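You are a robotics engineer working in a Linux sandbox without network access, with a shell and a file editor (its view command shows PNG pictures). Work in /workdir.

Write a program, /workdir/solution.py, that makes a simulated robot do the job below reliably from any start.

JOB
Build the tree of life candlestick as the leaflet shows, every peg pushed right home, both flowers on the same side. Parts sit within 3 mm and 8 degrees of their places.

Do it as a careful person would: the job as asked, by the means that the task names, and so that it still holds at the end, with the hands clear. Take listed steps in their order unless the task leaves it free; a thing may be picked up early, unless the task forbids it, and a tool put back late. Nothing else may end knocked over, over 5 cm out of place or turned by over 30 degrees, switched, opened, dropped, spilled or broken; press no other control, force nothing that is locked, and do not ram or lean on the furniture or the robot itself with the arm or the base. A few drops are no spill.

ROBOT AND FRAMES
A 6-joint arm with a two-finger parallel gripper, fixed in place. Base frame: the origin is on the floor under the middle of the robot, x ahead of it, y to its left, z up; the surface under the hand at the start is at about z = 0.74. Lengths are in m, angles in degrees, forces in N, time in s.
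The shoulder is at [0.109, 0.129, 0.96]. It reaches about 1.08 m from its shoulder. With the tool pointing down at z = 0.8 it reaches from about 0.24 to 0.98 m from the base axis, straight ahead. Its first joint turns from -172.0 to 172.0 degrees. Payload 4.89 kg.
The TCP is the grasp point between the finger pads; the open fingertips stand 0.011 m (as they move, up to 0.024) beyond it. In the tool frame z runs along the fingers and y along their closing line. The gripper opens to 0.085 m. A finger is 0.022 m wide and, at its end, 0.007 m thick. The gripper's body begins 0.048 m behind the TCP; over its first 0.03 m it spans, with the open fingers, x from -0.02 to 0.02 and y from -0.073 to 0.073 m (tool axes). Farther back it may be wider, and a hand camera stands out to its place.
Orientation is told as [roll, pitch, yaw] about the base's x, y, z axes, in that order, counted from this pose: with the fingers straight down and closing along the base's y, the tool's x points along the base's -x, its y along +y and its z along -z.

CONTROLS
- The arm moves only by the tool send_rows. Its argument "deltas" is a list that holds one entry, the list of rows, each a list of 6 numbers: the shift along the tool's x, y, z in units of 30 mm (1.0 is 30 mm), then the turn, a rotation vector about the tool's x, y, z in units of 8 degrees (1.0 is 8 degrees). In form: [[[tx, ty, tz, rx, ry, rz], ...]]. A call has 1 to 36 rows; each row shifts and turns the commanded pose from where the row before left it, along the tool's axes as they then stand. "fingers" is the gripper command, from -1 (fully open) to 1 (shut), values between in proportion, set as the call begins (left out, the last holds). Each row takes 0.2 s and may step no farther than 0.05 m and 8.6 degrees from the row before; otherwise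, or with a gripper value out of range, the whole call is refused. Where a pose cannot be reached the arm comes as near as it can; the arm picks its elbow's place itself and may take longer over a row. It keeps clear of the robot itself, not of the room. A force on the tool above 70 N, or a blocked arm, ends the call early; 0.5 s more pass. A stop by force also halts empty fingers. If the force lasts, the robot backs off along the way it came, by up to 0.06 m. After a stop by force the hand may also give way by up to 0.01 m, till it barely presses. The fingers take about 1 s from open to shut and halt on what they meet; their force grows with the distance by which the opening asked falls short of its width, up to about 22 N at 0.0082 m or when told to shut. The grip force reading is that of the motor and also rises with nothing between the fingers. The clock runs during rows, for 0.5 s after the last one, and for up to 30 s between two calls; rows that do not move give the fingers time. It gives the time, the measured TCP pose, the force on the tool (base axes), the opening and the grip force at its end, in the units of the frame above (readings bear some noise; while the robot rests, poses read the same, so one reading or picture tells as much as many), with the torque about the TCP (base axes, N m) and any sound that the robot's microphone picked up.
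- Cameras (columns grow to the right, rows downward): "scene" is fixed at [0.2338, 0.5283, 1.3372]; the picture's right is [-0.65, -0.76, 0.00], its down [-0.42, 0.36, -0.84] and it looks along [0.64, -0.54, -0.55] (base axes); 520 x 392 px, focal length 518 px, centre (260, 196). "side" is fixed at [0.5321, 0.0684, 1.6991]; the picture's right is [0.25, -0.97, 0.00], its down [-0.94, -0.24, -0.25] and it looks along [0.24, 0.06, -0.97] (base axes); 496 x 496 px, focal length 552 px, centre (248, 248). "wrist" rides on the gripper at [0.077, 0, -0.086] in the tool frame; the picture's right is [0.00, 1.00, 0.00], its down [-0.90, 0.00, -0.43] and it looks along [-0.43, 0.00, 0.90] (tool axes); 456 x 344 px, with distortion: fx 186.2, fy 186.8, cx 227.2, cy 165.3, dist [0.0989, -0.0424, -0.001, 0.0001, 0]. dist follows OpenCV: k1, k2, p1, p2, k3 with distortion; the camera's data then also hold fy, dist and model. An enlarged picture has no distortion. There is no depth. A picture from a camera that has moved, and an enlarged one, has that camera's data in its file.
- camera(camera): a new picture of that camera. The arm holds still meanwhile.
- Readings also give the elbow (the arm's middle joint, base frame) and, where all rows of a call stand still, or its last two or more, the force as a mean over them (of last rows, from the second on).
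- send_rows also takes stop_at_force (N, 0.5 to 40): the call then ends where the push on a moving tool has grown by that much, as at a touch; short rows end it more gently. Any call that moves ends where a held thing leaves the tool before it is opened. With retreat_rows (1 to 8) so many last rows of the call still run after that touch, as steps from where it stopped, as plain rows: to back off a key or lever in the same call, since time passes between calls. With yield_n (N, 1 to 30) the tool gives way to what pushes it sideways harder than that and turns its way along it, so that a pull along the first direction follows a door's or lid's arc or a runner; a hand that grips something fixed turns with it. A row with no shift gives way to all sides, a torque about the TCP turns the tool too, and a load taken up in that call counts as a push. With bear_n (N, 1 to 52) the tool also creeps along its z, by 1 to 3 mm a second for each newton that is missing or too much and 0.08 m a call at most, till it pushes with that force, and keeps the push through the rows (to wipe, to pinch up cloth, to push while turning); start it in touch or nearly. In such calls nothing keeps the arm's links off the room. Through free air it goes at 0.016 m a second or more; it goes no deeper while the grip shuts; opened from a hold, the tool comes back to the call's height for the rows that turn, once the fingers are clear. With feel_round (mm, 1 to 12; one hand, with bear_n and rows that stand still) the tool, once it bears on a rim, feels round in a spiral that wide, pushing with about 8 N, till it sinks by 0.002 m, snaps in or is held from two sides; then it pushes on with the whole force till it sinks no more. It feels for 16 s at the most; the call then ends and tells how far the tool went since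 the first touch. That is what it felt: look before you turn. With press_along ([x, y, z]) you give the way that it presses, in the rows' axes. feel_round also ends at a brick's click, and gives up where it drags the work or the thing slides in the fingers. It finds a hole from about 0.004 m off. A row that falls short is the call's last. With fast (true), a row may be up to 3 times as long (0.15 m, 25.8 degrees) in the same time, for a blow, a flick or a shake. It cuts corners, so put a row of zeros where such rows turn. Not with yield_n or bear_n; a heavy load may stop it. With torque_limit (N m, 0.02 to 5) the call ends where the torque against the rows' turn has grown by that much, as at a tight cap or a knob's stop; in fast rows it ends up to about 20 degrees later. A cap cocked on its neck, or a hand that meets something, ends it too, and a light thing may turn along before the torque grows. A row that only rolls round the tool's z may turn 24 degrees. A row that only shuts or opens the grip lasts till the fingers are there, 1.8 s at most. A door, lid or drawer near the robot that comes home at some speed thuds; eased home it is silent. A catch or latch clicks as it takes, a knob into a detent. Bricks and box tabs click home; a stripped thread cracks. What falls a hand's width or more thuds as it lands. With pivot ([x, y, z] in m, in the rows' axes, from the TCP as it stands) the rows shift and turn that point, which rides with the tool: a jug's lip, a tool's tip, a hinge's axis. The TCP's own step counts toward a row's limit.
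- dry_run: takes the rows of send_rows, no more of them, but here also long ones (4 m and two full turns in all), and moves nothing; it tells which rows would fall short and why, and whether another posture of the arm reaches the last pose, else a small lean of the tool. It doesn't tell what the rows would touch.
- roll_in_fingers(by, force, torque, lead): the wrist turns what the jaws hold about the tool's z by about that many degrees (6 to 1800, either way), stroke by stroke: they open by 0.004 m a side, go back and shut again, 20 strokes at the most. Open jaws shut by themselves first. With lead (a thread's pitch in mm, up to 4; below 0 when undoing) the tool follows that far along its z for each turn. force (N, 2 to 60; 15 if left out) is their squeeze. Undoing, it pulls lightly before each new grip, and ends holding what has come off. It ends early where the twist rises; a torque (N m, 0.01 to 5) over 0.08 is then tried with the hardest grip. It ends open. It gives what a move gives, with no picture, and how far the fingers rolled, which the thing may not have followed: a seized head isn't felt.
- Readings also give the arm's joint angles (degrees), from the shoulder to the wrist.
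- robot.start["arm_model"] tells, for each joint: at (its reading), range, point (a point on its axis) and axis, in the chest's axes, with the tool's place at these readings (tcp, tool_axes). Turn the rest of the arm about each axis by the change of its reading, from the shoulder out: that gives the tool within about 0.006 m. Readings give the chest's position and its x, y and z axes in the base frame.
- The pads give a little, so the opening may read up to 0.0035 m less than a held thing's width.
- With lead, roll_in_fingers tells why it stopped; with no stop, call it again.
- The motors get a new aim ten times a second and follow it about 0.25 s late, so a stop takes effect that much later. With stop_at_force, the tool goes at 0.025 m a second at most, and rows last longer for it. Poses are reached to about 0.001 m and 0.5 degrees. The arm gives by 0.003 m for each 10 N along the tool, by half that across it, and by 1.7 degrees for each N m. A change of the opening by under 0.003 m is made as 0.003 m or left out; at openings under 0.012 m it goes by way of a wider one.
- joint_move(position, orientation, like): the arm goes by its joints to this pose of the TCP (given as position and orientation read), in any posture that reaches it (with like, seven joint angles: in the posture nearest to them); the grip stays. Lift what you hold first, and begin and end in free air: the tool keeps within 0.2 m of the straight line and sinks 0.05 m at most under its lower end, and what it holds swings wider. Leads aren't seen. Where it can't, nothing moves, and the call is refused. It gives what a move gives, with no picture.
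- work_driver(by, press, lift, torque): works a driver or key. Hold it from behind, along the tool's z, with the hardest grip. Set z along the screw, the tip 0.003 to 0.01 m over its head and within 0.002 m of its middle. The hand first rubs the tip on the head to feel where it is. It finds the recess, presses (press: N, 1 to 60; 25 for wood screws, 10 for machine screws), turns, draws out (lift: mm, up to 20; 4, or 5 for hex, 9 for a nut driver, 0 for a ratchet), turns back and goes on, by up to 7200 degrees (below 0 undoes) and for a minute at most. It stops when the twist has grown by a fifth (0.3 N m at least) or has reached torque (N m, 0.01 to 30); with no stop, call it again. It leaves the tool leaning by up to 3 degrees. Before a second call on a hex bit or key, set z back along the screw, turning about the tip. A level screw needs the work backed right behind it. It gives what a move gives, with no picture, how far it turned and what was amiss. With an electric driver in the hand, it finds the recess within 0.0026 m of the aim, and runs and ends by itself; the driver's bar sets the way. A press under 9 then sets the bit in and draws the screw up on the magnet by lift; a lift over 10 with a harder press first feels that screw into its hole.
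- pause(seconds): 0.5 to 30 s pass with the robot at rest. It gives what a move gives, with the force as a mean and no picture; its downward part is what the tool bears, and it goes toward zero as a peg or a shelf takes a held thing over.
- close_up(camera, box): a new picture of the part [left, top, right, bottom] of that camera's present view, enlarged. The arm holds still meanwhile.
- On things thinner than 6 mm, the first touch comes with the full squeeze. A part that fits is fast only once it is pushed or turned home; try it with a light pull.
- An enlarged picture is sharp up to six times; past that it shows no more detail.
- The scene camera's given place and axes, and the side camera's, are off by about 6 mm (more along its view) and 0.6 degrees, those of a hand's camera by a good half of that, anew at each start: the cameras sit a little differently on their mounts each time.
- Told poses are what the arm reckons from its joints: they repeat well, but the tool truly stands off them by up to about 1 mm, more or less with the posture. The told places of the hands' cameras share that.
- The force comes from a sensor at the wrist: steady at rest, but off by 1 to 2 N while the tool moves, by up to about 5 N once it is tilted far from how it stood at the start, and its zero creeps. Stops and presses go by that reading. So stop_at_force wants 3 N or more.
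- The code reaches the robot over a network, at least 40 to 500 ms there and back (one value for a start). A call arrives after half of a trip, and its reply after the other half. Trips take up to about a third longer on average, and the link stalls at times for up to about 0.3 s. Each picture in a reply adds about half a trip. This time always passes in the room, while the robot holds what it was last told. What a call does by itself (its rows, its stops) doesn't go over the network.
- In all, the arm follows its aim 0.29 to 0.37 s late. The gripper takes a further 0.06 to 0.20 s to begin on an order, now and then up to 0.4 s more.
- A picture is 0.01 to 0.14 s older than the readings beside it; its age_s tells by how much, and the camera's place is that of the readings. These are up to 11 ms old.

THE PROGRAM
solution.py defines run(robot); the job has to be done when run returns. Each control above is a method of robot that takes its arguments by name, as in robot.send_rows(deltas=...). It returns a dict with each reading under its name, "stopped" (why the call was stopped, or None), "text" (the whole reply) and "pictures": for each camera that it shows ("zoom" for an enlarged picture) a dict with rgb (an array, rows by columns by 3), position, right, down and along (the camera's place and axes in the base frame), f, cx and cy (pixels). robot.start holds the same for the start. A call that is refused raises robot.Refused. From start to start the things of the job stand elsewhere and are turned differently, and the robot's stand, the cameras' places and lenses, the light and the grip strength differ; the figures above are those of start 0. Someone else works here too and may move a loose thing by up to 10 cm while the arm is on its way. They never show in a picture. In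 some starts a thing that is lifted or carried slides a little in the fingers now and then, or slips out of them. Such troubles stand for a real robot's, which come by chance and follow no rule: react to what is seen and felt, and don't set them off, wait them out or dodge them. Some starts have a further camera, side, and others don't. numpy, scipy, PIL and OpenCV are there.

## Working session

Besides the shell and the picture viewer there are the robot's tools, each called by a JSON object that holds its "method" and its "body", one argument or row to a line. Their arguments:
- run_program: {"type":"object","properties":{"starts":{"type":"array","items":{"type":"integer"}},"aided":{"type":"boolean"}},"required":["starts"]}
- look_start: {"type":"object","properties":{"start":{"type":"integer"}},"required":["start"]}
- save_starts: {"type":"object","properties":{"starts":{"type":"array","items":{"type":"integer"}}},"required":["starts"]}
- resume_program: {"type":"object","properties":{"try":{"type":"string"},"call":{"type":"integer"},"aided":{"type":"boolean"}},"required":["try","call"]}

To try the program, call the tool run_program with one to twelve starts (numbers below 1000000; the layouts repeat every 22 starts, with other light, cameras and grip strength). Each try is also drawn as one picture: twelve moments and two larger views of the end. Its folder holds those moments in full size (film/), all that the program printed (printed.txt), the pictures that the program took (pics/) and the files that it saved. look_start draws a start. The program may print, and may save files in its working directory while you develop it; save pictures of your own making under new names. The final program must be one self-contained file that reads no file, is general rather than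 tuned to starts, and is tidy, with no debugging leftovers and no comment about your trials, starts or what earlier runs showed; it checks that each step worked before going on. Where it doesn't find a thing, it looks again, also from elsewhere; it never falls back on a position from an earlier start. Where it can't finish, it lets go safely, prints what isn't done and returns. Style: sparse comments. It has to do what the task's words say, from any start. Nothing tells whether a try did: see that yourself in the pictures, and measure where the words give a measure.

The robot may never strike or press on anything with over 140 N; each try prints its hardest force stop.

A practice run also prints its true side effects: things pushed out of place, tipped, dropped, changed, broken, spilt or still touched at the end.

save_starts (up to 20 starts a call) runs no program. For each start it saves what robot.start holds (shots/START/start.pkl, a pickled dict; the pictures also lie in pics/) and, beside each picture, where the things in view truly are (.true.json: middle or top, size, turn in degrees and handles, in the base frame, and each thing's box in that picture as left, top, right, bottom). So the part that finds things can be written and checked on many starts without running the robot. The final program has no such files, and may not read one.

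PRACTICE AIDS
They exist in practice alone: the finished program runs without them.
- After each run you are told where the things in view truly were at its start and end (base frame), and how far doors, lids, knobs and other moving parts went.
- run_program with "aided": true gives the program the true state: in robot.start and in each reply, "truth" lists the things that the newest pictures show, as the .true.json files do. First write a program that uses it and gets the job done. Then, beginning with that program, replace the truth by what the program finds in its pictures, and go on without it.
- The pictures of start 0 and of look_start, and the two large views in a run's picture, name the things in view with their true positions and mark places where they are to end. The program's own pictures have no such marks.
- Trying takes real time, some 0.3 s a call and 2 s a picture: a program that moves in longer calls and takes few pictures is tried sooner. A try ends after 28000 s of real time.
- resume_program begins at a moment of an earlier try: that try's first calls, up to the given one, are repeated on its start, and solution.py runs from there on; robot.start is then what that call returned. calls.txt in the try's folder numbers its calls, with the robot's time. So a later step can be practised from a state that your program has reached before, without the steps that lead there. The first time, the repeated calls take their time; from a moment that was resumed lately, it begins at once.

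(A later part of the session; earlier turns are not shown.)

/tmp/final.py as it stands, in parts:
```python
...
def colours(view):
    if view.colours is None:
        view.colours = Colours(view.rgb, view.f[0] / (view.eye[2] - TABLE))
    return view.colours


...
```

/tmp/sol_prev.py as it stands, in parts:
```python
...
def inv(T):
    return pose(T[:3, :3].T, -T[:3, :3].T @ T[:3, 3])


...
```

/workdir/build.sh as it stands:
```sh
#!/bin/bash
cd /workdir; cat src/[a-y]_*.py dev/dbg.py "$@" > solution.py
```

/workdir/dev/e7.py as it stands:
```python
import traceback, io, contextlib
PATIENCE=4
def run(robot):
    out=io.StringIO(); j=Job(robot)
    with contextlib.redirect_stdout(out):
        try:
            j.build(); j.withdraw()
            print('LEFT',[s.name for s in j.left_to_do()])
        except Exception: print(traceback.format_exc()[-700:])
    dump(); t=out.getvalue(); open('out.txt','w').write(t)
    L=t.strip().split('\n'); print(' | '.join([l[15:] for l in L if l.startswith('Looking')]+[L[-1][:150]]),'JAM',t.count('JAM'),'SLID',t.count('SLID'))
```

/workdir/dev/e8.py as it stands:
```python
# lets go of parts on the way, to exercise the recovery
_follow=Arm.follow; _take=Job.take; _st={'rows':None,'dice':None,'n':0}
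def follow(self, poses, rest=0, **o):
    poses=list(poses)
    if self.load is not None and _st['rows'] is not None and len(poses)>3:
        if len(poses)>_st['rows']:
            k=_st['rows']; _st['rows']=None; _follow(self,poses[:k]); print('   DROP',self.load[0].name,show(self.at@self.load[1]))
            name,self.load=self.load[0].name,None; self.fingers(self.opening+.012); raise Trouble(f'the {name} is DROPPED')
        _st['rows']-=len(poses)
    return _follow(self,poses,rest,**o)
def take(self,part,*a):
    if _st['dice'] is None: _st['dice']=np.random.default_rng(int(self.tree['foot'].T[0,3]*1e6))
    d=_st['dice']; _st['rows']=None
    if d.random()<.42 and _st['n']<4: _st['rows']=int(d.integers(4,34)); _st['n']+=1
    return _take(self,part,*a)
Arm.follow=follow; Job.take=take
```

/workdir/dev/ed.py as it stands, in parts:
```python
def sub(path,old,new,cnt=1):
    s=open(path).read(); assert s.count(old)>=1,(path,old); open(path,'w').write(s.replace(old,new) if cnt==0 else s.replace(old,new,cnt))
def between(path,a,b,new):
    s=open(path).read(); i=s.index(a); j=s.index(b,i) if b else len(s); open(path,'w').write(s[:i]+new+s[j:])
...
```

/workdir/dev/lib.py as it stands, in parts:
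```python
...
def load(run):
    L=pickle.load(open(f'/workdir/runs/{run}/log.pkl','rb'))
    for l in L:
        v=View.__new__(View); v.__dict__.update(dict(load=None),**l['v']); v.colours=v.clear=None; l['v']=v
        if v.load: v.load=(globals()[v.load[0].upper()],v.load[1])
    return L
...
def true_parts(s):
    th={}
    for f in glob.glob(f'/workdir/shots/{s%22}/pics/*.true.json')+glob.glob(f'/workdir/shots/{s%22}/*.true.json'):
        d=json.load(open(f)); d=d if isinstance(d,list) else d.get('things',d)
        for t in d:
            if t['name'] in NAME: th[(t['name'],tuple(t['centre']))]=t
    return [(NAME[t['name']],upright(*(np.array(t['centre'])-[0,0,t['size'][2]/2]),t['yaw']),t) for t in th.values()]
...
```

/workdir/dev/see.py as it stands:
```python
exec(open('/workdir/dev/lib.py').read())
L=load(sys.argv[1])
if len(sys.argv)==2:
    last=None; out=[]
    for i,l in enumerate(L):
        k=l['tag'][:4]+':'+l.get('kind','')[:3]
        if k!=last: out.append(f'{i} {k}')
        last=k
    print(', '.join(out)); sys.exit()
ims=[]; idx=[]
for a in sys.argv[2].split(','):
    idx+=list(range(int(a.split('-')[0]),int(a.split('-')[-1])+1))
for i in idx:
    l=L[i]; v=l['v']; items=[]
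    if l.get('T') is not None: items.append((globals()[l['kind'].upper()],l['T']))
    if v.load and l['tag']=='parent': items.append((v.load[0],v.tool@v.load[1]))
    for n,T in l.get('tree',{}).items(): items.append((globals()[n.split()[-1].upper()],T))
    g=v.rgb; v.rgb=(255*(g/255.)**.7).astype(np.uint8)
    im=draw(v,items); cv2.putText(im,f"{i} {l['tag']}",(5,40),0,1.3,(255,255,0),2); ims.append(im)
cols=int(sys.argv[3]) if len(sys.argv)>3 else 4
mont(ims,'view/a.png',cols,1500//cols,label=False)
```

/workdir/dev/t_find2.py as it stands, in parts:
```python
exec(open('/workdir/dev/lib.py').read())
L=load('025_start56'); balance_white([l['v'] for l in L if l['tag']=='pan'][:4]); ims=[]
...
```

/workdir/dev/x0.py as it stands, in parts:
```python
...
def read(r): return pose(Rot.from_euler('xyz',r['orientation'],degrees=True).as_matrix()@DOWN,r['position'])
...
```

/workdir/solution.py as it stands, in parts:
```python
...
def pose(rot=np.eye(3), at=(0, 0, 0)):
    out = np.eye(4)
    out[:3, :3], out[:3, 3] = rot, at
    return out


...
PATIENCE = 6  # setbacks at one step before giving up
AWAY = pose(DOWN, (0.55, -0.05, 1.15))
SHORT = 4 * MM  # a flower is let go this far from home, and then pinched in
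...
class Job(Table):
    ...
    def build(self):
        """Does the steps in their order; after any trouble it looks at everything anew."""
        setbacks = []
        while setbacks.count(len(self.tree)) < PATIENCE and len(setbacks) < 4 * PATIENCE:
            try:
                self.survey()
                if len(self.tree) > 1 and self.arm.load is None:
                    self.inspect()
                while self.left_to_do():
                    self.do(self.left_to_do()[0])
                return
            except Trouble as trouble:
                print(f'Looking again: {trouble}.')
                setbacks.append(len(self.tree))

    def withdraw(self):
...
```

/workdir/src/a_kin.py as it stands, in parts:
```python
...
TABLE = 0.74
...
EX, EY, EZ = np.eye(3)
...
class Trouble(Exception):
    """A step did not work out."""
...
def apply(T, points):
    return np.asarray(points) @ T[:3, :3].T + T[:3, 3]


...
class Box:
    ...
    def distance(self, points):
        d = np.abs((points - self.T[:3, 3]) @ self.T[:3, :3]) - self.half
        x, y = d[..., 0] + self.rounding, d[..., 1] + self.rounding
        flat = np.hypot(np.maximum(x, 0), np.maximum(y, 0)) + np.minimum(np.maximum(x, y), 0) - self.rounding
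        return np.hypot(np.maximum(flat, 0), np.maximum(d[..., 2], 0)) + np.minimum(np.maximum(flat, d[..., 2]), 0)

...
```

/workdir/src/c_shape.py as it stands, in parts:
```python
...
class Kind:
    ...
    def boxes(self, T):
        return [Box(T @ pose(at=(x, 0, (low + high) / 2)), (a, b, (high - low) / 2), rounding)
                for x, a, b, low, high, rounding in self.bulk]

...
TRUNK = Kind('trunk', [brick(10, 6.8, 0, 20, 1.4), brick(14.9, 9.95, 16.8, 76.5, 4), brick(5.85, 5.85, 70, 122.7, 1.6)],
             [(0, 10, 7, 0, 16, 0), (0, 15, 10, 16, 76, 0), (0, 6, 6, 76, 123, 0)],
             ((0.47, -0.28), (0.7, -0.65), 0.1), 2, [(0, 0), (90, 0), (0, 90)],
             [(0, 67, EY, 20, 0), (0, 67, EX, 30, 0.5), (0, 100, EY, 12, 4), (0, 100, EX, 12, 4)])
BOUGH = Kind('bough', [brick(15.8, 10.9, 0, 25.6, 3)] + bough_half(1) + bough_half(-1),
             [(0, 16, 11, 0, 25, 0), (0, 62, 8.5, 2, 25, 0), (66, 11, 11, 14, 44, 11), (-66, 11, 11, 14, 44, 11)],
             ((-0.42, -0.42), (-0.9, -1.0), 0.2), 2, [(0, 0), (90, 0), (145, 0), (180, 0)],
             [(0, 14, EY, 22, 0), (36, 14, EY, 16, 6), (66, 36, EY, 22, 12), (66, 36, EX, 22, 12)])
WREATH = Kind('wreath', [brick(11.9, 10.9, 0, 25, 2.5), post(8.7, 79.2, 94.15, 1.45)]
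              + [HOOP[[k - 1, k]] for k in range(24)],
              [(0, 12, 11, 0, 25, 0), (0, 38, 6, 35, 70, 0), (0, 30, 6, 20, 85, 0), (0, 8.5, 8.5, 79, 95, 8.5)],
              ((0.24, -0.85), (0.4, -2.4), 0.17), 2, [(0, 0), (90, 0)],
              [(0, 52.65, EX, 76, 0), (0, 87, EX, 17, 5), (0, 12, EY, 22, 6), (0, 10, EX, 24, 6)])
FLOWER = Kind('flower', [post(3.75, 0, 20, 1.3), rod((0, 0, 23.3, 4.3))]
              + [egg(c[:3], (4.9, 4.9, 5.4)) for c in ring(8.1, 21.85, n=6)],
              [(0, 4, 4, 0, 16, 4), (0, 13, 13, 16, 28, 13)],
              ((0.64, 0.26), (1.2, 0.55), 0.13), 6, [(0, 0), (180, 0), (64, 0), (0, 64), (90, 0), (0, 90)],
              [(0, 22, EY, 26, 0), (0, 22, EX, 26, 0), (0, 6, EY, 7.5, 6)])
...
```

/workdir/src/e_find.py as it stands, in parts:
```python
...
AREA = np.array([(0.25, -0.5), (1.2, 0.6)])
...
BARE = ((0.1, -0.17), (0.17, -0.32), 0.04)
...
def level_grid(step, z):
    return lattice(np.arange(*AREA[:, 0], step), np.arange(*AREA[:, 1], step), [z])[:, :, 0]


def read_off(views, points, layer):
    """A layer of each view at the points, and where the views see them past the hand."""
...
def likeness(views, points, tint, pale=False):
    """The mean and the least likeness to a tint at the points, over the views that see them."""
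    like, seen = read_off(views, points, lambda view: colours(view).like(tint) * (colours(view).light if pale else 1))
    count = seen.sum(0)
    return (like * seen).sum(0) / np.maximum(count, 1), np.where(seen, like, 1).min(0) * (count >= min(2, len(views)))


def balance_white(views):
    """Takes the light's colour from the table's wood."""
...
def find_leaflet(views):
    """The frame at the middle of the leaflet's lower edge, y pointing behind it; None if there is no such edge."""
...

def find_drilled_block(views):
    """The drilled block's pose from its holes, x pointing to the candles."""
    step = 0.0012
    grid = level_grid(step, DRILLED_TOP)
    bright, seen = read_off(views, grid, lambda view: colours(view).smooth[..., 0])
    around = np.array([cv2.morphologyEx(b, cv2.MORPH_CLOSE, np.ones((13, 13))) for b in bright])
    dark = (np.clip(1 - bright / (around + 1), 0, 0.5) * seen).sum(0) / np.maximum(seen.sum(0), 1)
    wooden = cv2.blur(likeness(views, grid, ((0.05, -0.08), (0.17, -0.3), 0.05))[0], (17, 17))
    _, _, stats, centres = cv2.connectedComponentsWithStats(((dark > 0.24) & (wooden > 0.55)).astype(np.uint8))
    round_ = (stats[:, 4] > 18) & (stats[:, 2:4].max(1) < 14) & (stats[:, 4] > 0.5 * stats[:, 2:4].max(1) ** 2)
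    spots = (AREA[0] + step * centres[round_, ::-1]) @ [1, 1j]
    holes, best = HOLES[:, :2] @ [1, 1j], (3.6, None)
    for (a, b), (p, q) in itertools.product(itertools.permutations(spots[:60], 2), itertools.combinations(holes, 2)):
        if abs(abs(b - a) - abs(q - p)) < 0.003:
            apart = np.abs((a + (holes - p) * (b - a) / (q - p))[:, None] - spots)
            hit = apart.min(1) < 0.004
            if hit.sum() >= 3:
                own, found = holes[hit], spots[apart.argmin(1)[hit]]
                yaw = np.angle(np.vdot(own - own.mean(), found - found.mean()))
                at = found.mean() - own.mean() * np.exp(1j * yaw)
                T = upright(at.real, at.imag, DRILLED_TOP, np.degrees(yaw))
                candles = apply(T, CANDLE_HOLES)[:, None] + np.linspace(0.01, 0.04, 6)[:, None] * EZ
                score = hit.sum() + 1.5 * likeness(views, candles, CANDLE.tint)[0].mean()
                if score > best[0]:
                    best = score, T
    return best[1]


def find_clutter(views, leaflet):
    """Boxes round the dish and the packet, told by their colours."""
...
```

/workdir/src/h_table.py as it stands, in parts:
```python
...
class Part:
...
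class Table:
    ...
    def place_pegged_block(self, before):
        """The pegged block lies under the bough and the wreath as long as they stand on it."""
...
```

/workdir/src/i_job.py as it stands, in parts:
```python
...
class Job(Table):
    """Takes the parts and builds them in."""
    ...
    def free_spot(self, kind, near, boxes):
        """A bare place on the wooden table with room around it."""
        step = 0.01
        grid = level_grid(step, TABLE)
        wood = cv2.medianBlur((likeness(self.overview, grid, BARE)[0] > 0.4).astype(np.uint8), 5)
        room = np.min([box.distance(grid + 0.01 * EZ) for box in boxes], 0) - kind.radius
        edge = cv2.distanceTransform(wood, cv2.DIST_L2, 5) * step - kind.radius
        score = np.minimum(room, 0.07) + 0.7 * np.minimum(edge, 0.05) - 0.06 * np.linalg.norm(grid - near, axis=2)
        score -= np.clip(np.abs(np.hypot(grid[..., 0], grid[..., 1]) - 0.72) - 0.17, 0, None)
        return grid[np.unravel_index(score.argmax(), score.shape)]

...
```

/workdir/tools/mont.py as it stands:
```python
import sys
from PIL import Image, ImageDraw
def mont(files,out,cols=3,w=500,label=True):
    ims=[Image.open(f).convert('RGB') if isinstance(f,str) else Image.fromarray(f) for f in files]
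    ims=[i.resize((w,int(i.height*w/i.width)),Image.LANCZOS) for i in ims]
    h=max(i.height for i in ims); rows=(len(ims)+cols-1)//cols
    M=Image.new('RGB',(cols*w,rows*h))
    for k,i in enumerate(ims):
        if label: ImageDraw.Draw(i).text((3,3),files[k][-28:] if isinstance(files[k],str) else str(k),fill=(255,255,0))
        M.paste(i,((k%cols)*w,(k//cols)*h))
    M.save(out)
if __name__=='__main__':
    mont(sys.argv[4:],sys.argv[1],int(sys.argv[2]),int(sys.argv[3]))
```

```bash
cd /workdir && python3 dev/see.py 027_start52 43-46,55,56 3; cat dev/lib.py; cat dev/ed.py
```

```text
import sys, json, glob, os, time; sys.path.insert(0,'/workdir/tools')
from mont import mont
_src=''.join(open(f).read() for f in sorted(glob.glob('/workdir/src/[a-y]_*.py')))
exec(_src+open('/workdir/dev/dbg.py').read())
def pic(path, me=np.eye(4), width=.085):
    d=json.load(open(path.replace('.png','.json'))); d['rgb']=cv2.imread(path)[...,::-1].copy()
    if 'f' not in d: print(d.keys())
    return View(d, me, width)
def load(run):
    L=pickle.load(open(f'/workdir/runs/{run}/log.pkl','rb'))
    for l in L:
        v=View.__new__(View); v.__dict__.update(dict(load=None),**l['v']); v.colours=v.clear=None; l['v']=v
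        if v.load: v.load=(globals()[v.load[0].upper()],v.load[1])
    return L
FIX={0:((1.009,.319,-52),(.954,-.009,-40),(.678,.227,-41)),2:((.981,.195,-38),(.877,-.134,-45),(.6,.091,-44)),5:((.974,.31,-44),(.75,-.065,-38),(.593,.125,-29)),
7:((.824,.32,-46),(.771,-.099,-45),(.563,.169,-56)),11:((.876,.325,-44),(.806,-.064,-45),None),12:((.912,.358,-46),(.786,-.052,-55),(.531,.146,-35)),
14:((.958,.282,-49),(.877,-.064,-45),(.598,.169,-60)),15:((.906,.254,-35),(.841,-.099,-45),(.548,.102,-39)),17:((1.034,.232,-39),(.901,-.102,-48),(.712,.217,-62)),19:(None,(.983,-.028,-45),(.74,.259,-30))}
NAME={'candlestick foot':FOOT,'clay trunk':TRUNK,'clay bough':BOUGH,'clay wreath':WREATH,'clay bird':BIRD,'candle socket':SOCKET,'candle':CANDLE,'clay flower':FLOWER}
def true_parts(s):
    th={}
    for f in glob.glob(f'/workdir/shots/{s%22}/pics/*.true.json')+glob.glob(f'/workdir/shots/{s%22}/*.true.json'):
        d=json.load(open(f)); d=d if isinstance(d,list) else d.get('things',d)
        for t in d:
            if t['name'] in NAME: th[(t['name'],tuple(t['centre']))]=t
    return [(NAME[t['name']],upright(*(np.array(t['centre'])-[0,0,t['size'][2]/2]),t['yaw']),t) for t in th.values()]
def ortho(v,T,xr,yr,z=0,s=2):
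    u=np.arange(xr[0]*s,xr[1]*s)/s; w=np.arange(yr[1]*s,yr[0]*s,-1)/s
    G=np.zeros((len(w),len(u),3))+z; G[...,0]=u[None]; G[...,1]=w[:,None]
    px=v.project(apply(T,G*MM)).astype(np.float32); return cv2.remap(v.rgb,px[...,0],px[...,1],cv2.INTER_CUBIC)
def recal(L,run):
    balance_white([l['v'] for l in L if l['tag']=='pan'][:4]); V=[l['v'] for l in L if l['tag']=='dots'][:6]
    for v in V: v.camera=v.told
    foot=[T for k,T,t in true_parts(int(run.split('start')[1])) if k is FOOT][0]; first=None; S=[]
    for v in V:
        seen=foot_in(v,foot,[])
        if seen is not None:
            if first is None: first=foot=seen
            seen=seen@upright(0,0,0,30*round((yaw_of(first)-yaw_of(seen))/30)); S.append((v,*match_dots(v,seen,.003)))
    e,F,m=mount_from_dots(S,upright(*foot[:2,3],TABLE,yaw_of(foot)))
    for l in L: l['v'].camera=l['v'].told@e
    return F
def table_at(L,i):
    """a Job as it was at log entry i (loose things from the last overview)"""
    import io,contextlib
    balance_white([l['v'] for l in L if l['tag']=='pan'][:4]); V=[l['v'] for l in L[:i+1] if l['tag']=='pan'][-4:]
    e=inv(L[i]['v'].told)@L[i]['v'].camera
    for v in V: v.camera=v.told@e
    t=Job.__new__(Job); t.overview=V; t.leaflet=find_leaflet(V); t.clutter=find_clutter(V,t.leaflet); t.drilled=find_drilled_block(V); t.pegged=None; t.loose=[]
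    t.tree={n:Part(globals()[n.split()[-1].upper()],T) for n,T in [l for l in L[:i+1] if l['tag']=='tree'][-1]['tree'].items()}
    return t
def sub(path,old,new,cnt=1):
    s=open(path).read(); assert s.count(old)>=1,(path,old); open(path,'w').write(s.replace(old,new) if cnt==0 else s.replace(old,new,cnt))
def between(path,a,b,new):
    s=open(path).read(); i=s.index(a); j=s.index(b,i) if b else len(s); open(path,'w').write(s[:i]+new+s[j:])
A,B,C,D,E,F,G,H,J=['/workdir/src/'+n+'.py' for n in 'a_kin b_arm c_shape d_fit e_find f_plan g_steps h_table i_job'.split()]
```

View /workdir/view/a.png

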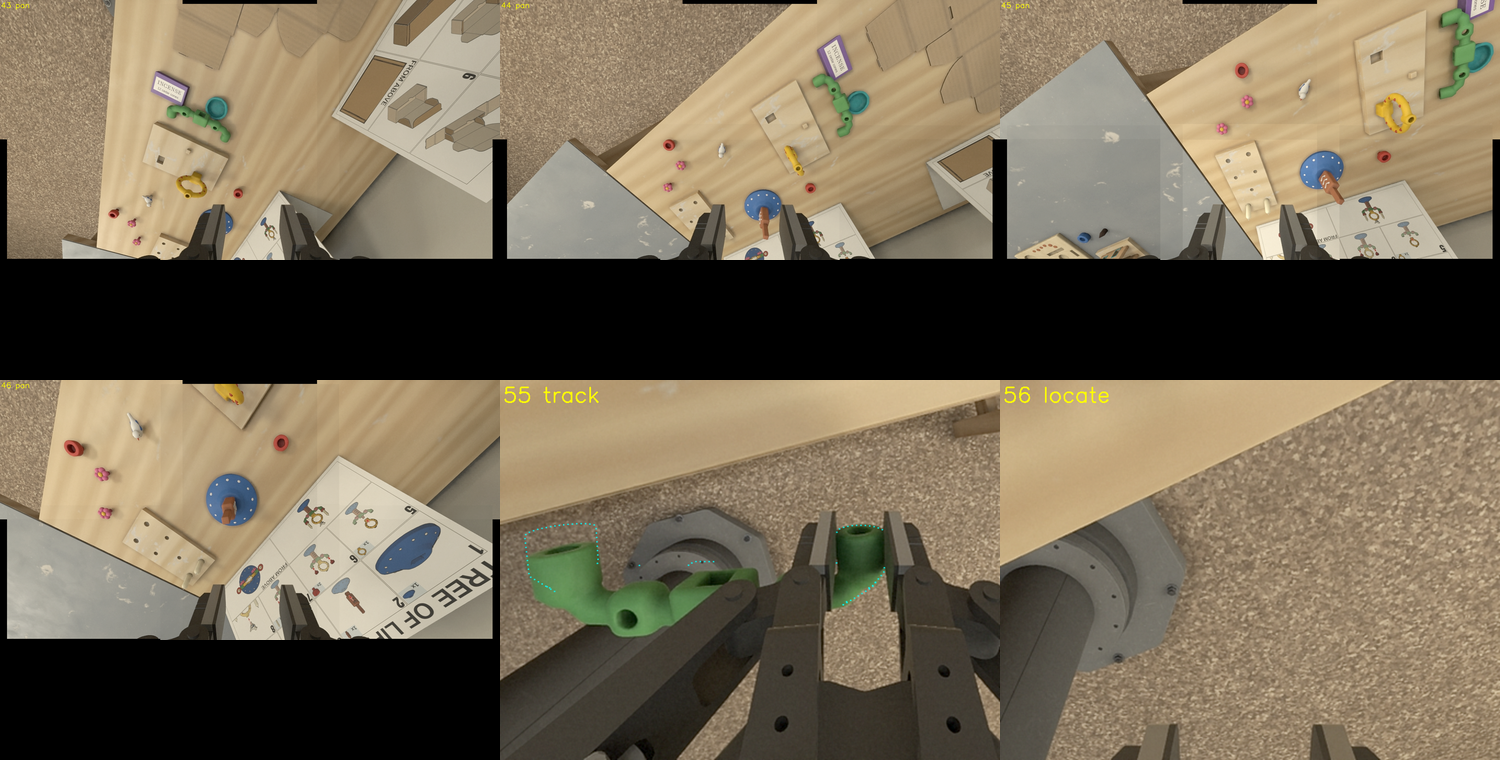

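```bash
cd /workdir && ls runs | tr '\n' ' '; cat > dev/t_spot.py <<'E'
exec(open('/workdir/dev/lib.py').read())
runs={}
for r in sorted(os.listdir('/workdir/runs')):
    if os.path.exists(f'/workdir/runs/{r}/log.pkl'): runs[int(r.split('start')[1])%22]=r
print(runs)
ims=[]
for s,r in sorted(runs.items()):
    try: L=load(r)
    except Exception as e: print(r,e); continue
    V=[l['v'] for l in L if l['tag']=='pan'][:4]
    if len(V)<4: continue
    balance_white(V)
    grid=level_grid(.004,TABLE)
    rgb,seen=read_off(V,grid,lambda v:v.rgb.astype(np.float32))
    im=(rgb*seen[...,None]).sum(0)/np.maximum(seen.sum(0),1)[...,None]
    ims.append((f'{s} {r[:3]}',np.ascontiguousarray(im[::-1,::-1].astype(np.uint8))))
    del L
rows=[]
for n,im in ims: cv2.putText(im,n,(3,14),0,.5,(255,255,0),1)
while len(ims)%5: ims.append(('',ims[0][1]*0))
cv2.imwrite('/workdir/view/a.png',np.vstack([np.hstack([i for _,i in ims[k:k+5]]) for k in range(0,len(ims),5)])[...,::-1])
E
python3 dev/t_spot.py
```

```text
002_start0 003_start15 003_start2 003_start4 003_start5 004_start8 005_start8 006_start8 008_start8 009_start8 010_start8 011_start8 012_start8 013_start8 014_start0 014_start11 014_start12 014_start14 014_start15 014_start17 014_start19 014_start2 014_start5 014_start7 015_start0 015_start1 015_start10 015_start2 015_start3 015_start4 015_start5 015_start6 015_start7 015_start9 016_start8 017_start8 018_start9 019_start9 020_start9 021_start7 022_start0 022_start1 022_start3 023_start0 023_start2 023_start5 024_start11 024_start2 024_start4 024_start7 025_start56 025_start57 025_start58 025_start59 025_start60 025_start61 026_start56 026_start61 026_start62 026_start63 027_start45 027_start47 027_start50 027_start52 027_start53 {8: '027_start52', 0: '023_start0', 11: '024_start11',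 12: '026_start56', 14: '025_start58', 15: '025_start59', 17: '026_start61', 19: '026_start63', 2: '024_start2', 5: '023_start5', 7: '024_start7', 1: '027_start45', 10: '015_start10', 3: '027_start47', 4: '024_start4', 6: '027_start50', 9: '027_start53', 13: '025_start57', 16: '025_start60', 18: '026_start62'}
```

View /workdir/view/a.png

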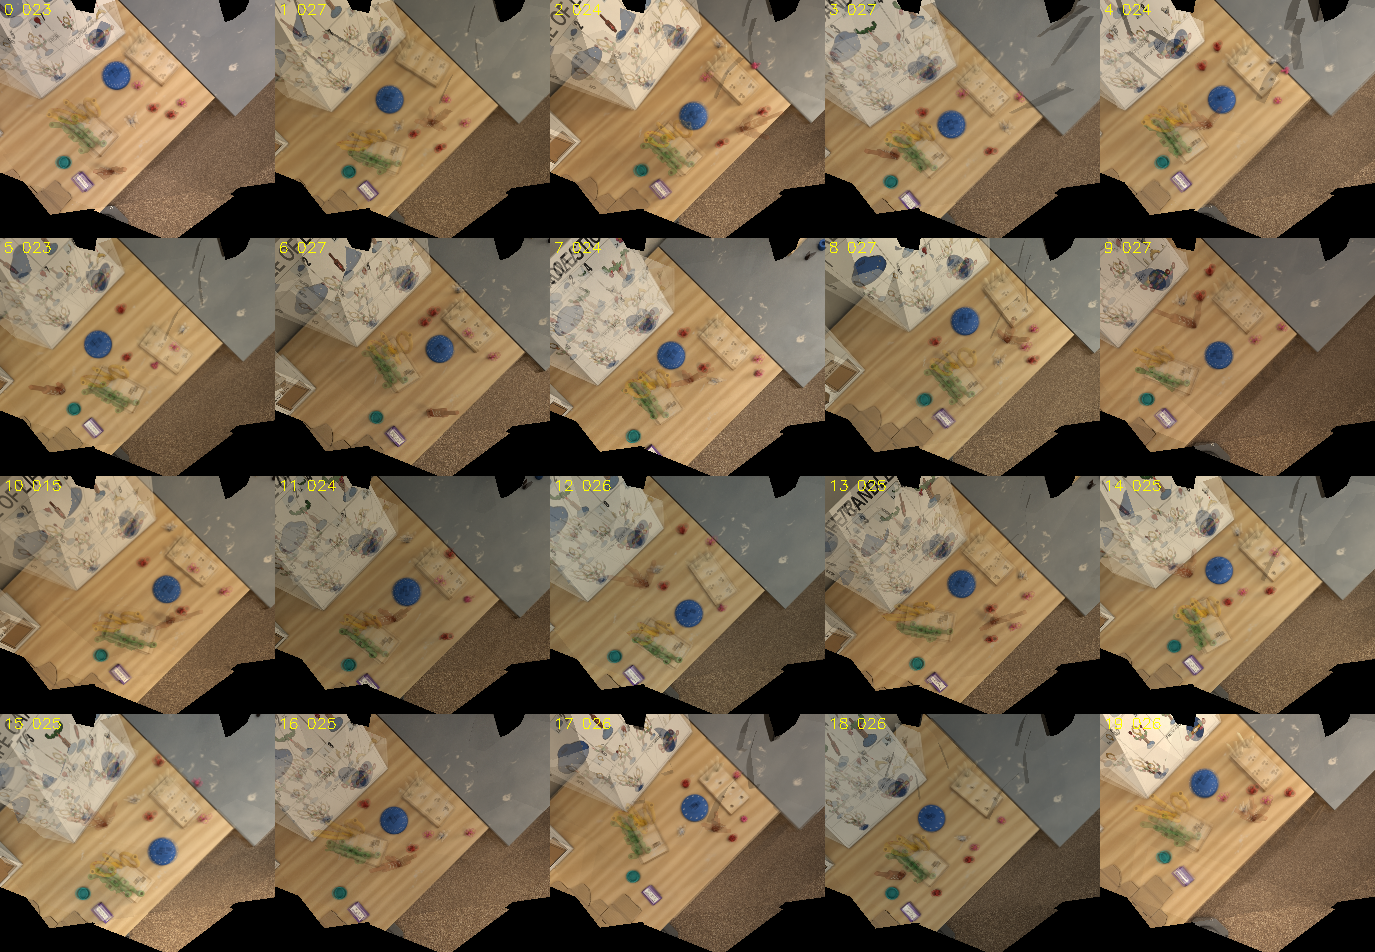

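```bash
cd /workdir && cat > dev/t_spot.py <<'E'
exec(open('/workdir/dev/lib.py').read())
runs={}
for r in sorted(os.listdir('/workdir/runs')):
    if os.path.exists(f'/workdir/runs/{r}/log.pkl'): runs[int(r.split('start')[1])%22]=r
ims=[]
def grain(view):
    logs=np.log(colours(view).smooth[...,1]+6)
    return cv2.medianBlur(np.clip(255*cv2.blur(np.abs(logs-cv2.GaussianBlur(logs,(0,0),3)),(5,5))/0.05,0,255).astype(np.uint8),9).astype(np.float32)/255*.05
for s,r in sorted(runs.items()):
    L=load(r)
    V=[l['v'] for l in L if l['tag']=='pan'][:4]
    balance_white(V)
    grid=level_grid(.004,TABLE)
    g,seen=read_off(V,grid,grain)
    im=(g*seen).sum(0)/np.maximum(seen.sum(0),1)
    w=likeness(V,grid,BARE)[0]
    print(s,V[0].rgb.shape,np.median(im[80:130,100:170]).round(4),np.percentile(im[40:60,60:90],[5,50]).round(4))
    ims.append((f'{s} {r[:3]}',np.ascontiguousarray((np.dstack([im/.05,w*.6,im/.05])*255)[::-1,::-1].astype(np.uint8))))
    del L
for n,im in ims: cv2.putText(im,n,(3,14),0,.5,(255,255,0),1)
while len(ims)%5: ims.append(('',ims[0][1]*0))
cv2.imwrite('/workdir/view/a.png',np.vstack([np.hstack([i for _,i in ims[k:k+5]]) for k in range(0,len(ims),5)])[...,::-1])
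E
python3 dev/t_spot.py
```

```text
0 (666, 1279, 3) 0.0051 [0.0422 0.05  ]
1 (666, 1279, 3) 0.008 [0.0402 0.0497]
2 (666, 1279, 3) 0.0155 [0.0422 0.05  ]
3 (666, 1279, 3) 0.007 [0.0373 0.0485]
4 (666, 1279, 3) 0.0049 [0.043 0.05 ]
5 (666, 1279, 3) 0.01 [0.0362 0.0465]
6 (666, 1279, 3) 0.0151 [0.0466 0.05  ]
7 (666, 1279, 3) 0.0166 [0.0433 0.05  ]
8 (666, 1279, 3) 0.0149 [0.0429 0.05  ]
9 (666, 1279, 3) 0.0081 [0.0442 0.05  ]
10 (666, 1279, 3) 0.0089 [0.0335 0.0456]
11 (666, 1279, 3) 0.0073 [0.0463 0.05  ]
12 (666, 1279, 3) 0.0089 [0.0409 0.0497]
13 (666, 1279, 3) 0.0077 [0.0442 0.05  ]
14 (666, 1279, 3) 0.0052 [0.0421 0.05  ]
15 (666, 1279, 3) 0.0072 [0.0364 0.0465]
16 (666, 1279, 3) 0.0091 [0.0471 0.05  ]
17 (666, 1279, 3) 0.005 [0.0432 0.05  ]
18 (666, 1279, 3) 0.0055 [0.0436 0.05  ]
19 (666, 1279, 3) 0.006 [0.0437 0.05  ]
```

View /workdir/view/a.png

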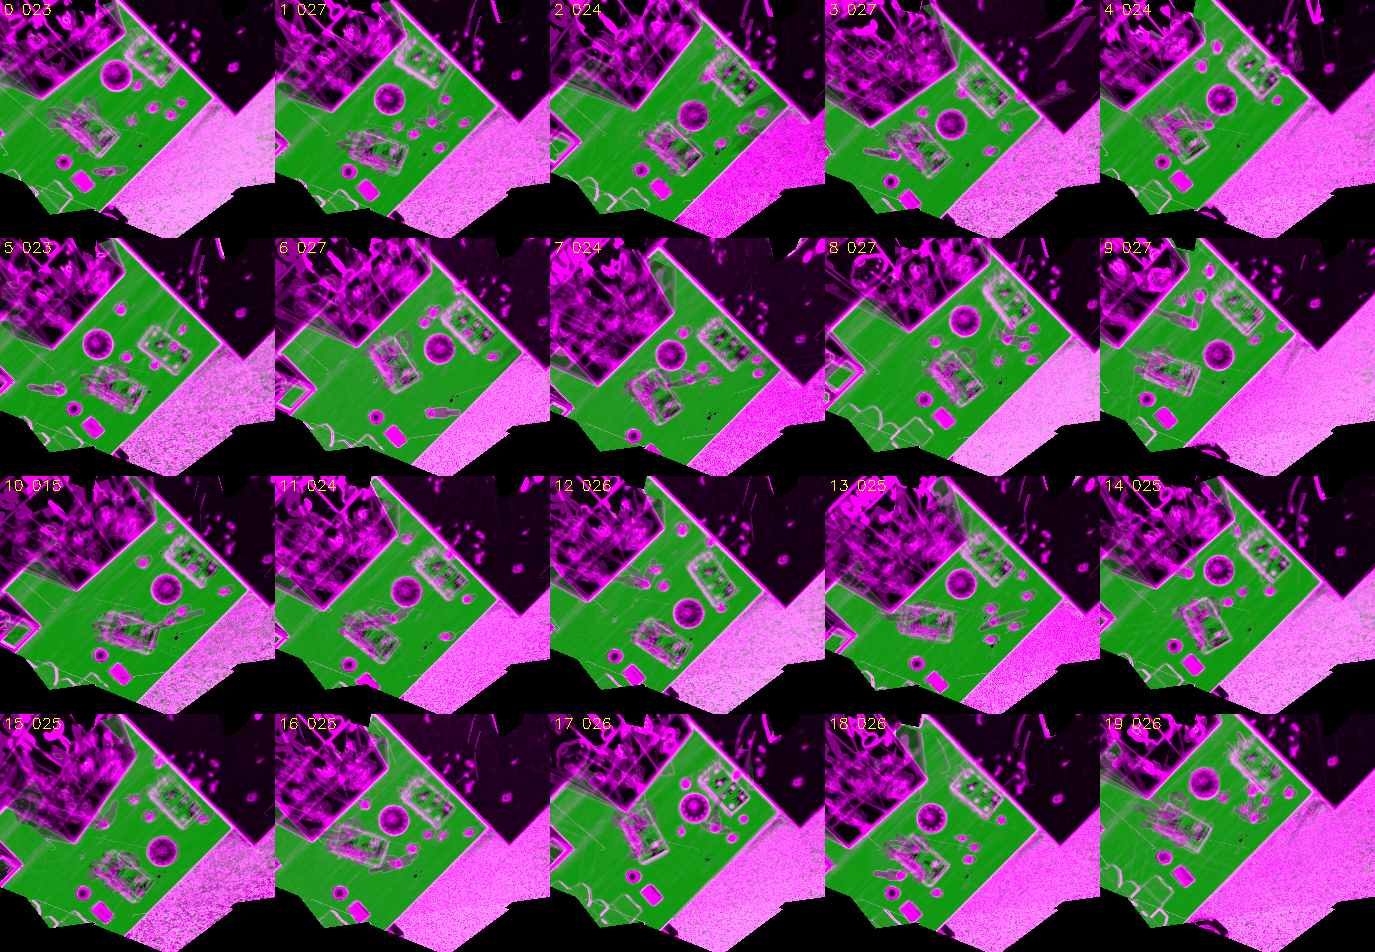

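```bash
cd /workdir && cat > /tmp/p.py <<'E'
exec(open('/workdir/dev/ed.py').read())
sub(E,'''def find_drilled_block(views):''','''def bare_table(views, grid):
    """Masks on a level grid: where bare wood shows, and the whole table top. The floor is told by its grain."""
    def grain(view):
        logs = np.log(colours(view).smooth[..., 1] + 6)
        return cv2.blur(np.abs(logs - cv2.GaussianBlur(logs, (0, 0), 3)), (9, 9))

    rough, seen = read_off(views, grid, grain)
    wood = (likeness(views, grid, BARE)[0] > 0.4) & ((rough * seen).sum(0) < 0.026 * seen.sum(0))
    wood = cv2.medianBlur(wood.astype(np.uint8), 5)
    _, labels, stats, _ = cv2.connectedComponentsWithStats(cv2.erode(wood, np.ones((3, 3))))
    patches = np.isin(labels, 1 + np.flatnonzero(stats[1:, 4] > 0.15 * stats[1:, 4].max(initial=0)))
    if not patches.any():
        raise Trouble('no bare table is seen')
    return wood, cv2.fillConvexPoly(np.zeros_like(wood), cv2.convexHull(np.argwhere(patches)[:, ::-1]), 1)


def find_drilled_block(views):''')
between(J,'''        step = 0.01
        grid = level_grid(step, TABLE)
        wood''','''        score -= np.clip(np.abs''','''        step = 0.005
        grid = level_grid(step, TABLE)
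        bare, edge = (cv2.distanceTransform(mask, cv2.DIST_L2, 5) * step - kind.radius for mask in bare_table(self.overview, grid))
        room = np.min([box.distance(grid + 0.01 * EZ) for box in boxes], 0) - kind.radius
        score = np.minimum(room, 0.07) + 0.4 * np.minimum(bare, 0.03) - 0.06 * np.linalg.norm(grid - near, axis=2)
        score += 0.4 * np.minimum(edge, 0.08) + 10 * np.minimum(edge, 0)
''')
E
python3 /tmp/p.py; cat > dev/t_spot.py <<'E'
exec(open('/workdir/dev/lib.py').read())
import io,contextlib
runs={}
for r in sorted(os.listdir('/workdir/runs')):
    if os.path.exists(f'/workdir/runs/{r}/log.pkl'): runs[int(r.split('start')[1])%22]=r
ims=[]
for s,r in sorted(runs.items()):
    L=load(r)
    V=[l['v'] for l in L if l['tag']=='pan'][:4]
    balance_white(V)
    t=Job.__new__(Job); t.overview=V; t.leaflet=find_leaflet(V); t.clutter=find_clutter(V,t.leaflet); t.drilled=find_drilled_block(V); t.pegged=None
    t.tree={}; t.loose=[Part(k,T) for k,T,_ in true_parts(s)]; t.place_pegged_block([])
    grid=level_grid(.005,TABLE)
    rgb,seen=read_off(V,grid,lambda v:v.rgb.astype(np.float32))
    im=((rgb*seen[...,None]).sum(0)/np.maximum(seen.sum(0),1)[...,None]).astype(np.uint8)
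    t0=time.time(); wood,top=bare_table(V,grid); dt=time.time()-t0
    im=np.ascontiguousarray(im); cv2.drawContours(im,cv2.findContours(top,cv2.RETR_LIST,cv2.CHAIN_APPROX_NONE)[0],-1,(255,0,0),1)
    for kind,col in ((BOUGH,(0,255,0)),(WREATH,(255,255,0)),(TRUNK,(120,40,0)),(FLOWER,(255,0,255))):
        p=[p for p in t.loose if p.kind is kind][0]
        x,y,_=t.free_spot(kind,p.middle,t.boxes(p))
        cv2.circle(im,(int((y-AREA[0,1])/.005),int((x-AREA[0,0])/.005)),int(kind.radius/.005),col,1)
    ims.append((f'{s} {r[:3]}',cv2.resize(np.ascontiguousarray(im[::-1,::-1]),None,fx=1.3,fy=1.3)))
    del L
print(dt)
for n,im in ims: cv2.putText(im,n,(3,14),0,.5,(255,255,0),1)
while len(ims)%5: ims.append(('',ims[0][1]*0))
cv2.imwrite('/workdir/view/a.png',np.vstack([np.hstack([i for _,i in ims[k:k+5]]) for k in range(0,len(ims),5)])[...,::-1])
E
python3 dev/t_spot.py
```

```text
0.04645252227783203
```

View /workdir/view/a.png

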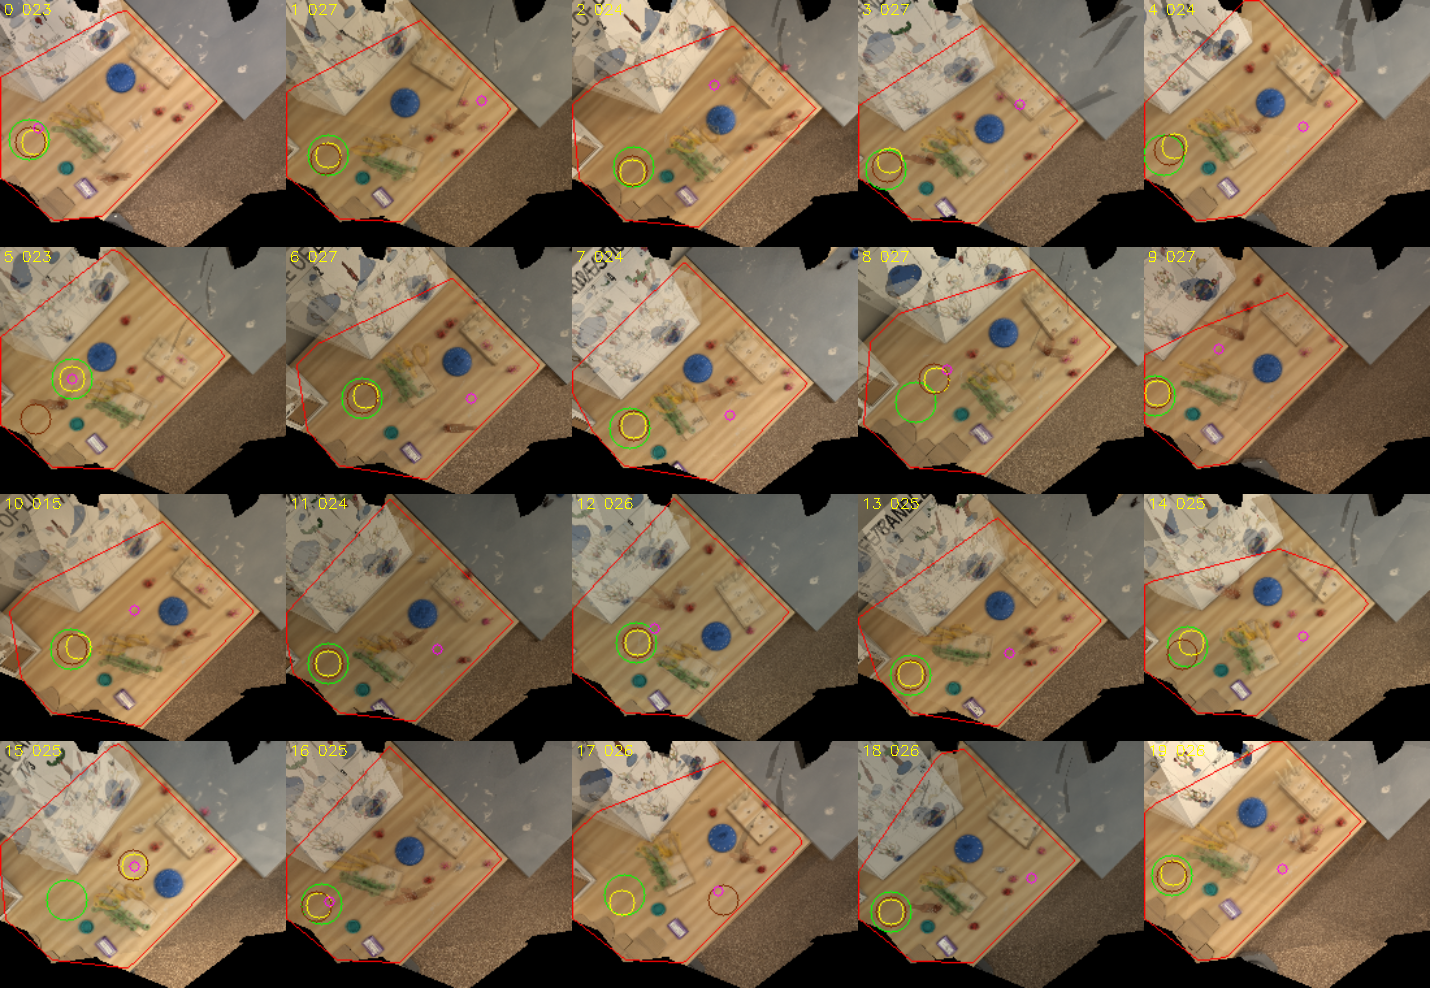

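```bash
cd /workdir && cat > /tmp/p.py <<'E'
exec(open('/workdir/dev/ed.py').read())
sub(J,'''        score -= np.clip(np.abs(np.hypot''','''        score -= np.clip(np.abs(apply(inv(self.leaflet), grid)[..., 0]) + kind.radius - 0.42, 0, None)
        score -= np.clip(np.abs(np.hypot''')
sub('/workdir/dev/t_spot.py','''    balance_white(V)
''','''    balance_white(V); e=inv(L[-1]['v'].told)@L[-1]['v'].camera
    for v in V: v.camera=v.told@e
''')
sub('/workdir/dev/t_spot.py','''    t.tree={};''','''    print(s,t.drilled is not None,len(t.clutter),end=' | ')
    t.tree={};''')
E
python3 /tmp/p.py; python3 dev/t_spot.py
```

```text
0 True 2 | 1 True 2 | 2 True 2 | 3 True 2 | 4 True 2 | 5 True 2 | 6 True 2 | 7 True 2 | 8 True 2 | 9 True 2 | 10 True 2 | 11 True 2 | 12 True 2 | 13 True 2 | 14 True 2 | 15 True 2 | 16 True 2 | 17 True 2 | 18 True 2 | 19 True 2 | 0.053981781005859375
```

View /workdir/view/a.png

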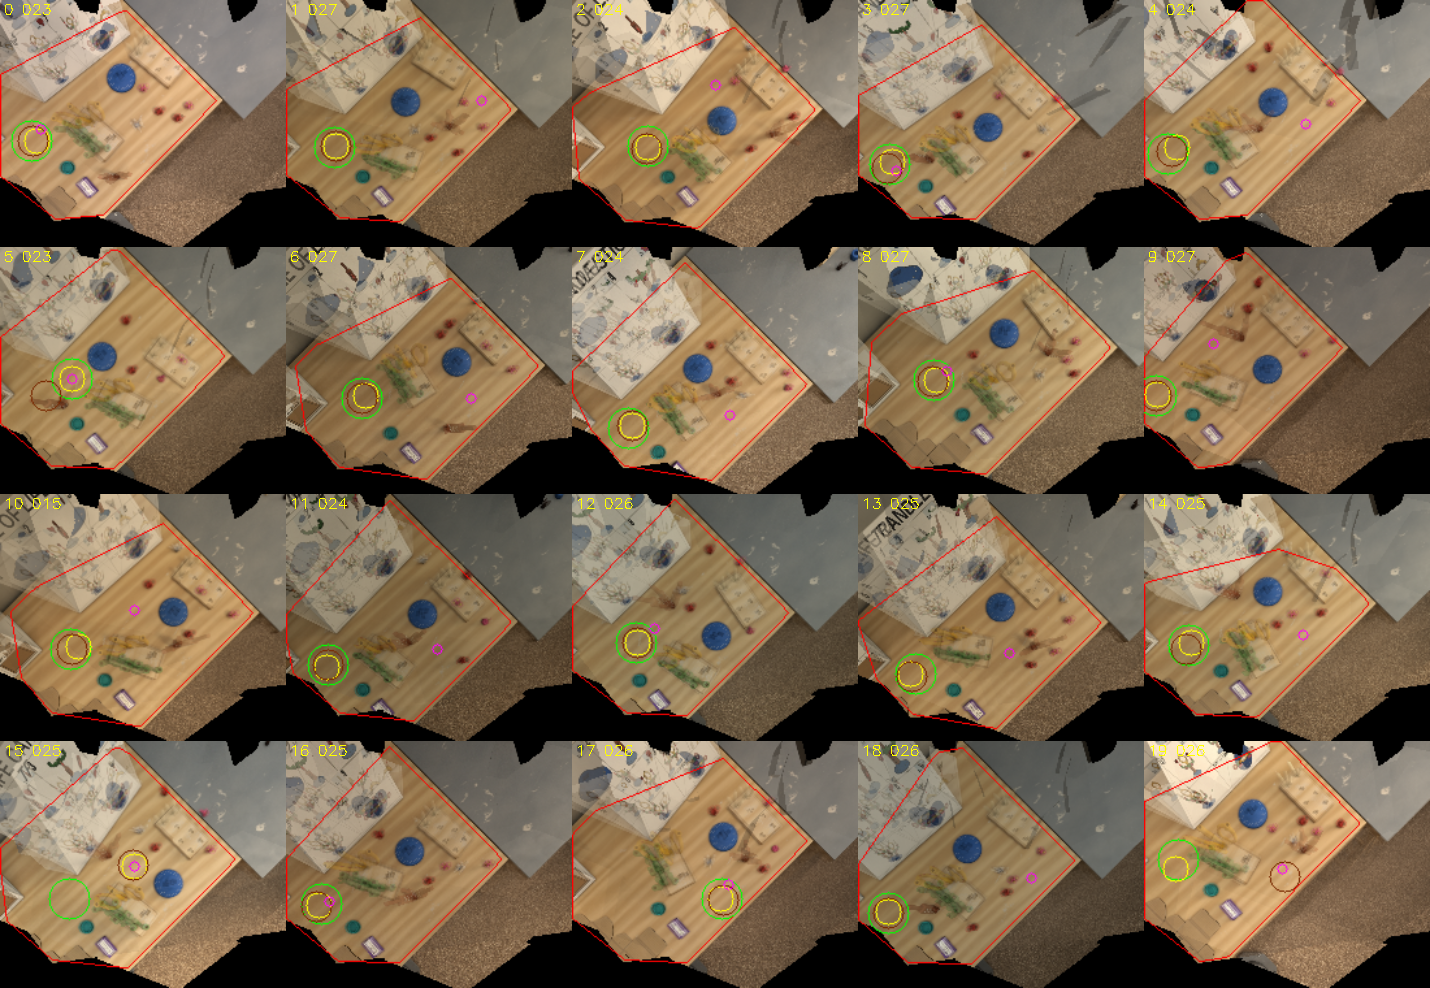

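```bash
cd /workdir && cat > /tmp/p.py <<'E'
exec(open('/workdir/dev/ed.py').read())
sub(J,'''AWAY = pose(''','''SETBACKS = (Trouble, ValueError, IndexError, cv2.error)  # the latter come of pictures that hold too little to work on
AWAY = pose(''')
sub(J,'except Trouble as trouble:','except SETBACKS as trouble:',0)
sub(J,'''                print(f'Looking again: {trouble}.')
''','''                print(f'Looking again: {trouble}.')
                if not isinstance(trouble, Trouble): import traceback; print(traceback.format_exc()[-900:])  #DEV
''')
sub('/workdir/dev/e8.py',"if d.random()<.42 and _st['n']<4:","if part.kind.radius<.04 and d.random()<(.25 if part.kind is FLOWER else .5) and _st['n']<5:")
sub('/workdir/dev/e7.py',"PATIENCE=4","PATIENCE=6")
E
python3 /tmp/p.py; ./build.sh dev/e8.py dev/e7.py; python3 -c "import ast;ast.parse(open('solution.py').read())"
```

```text
(no output)
```

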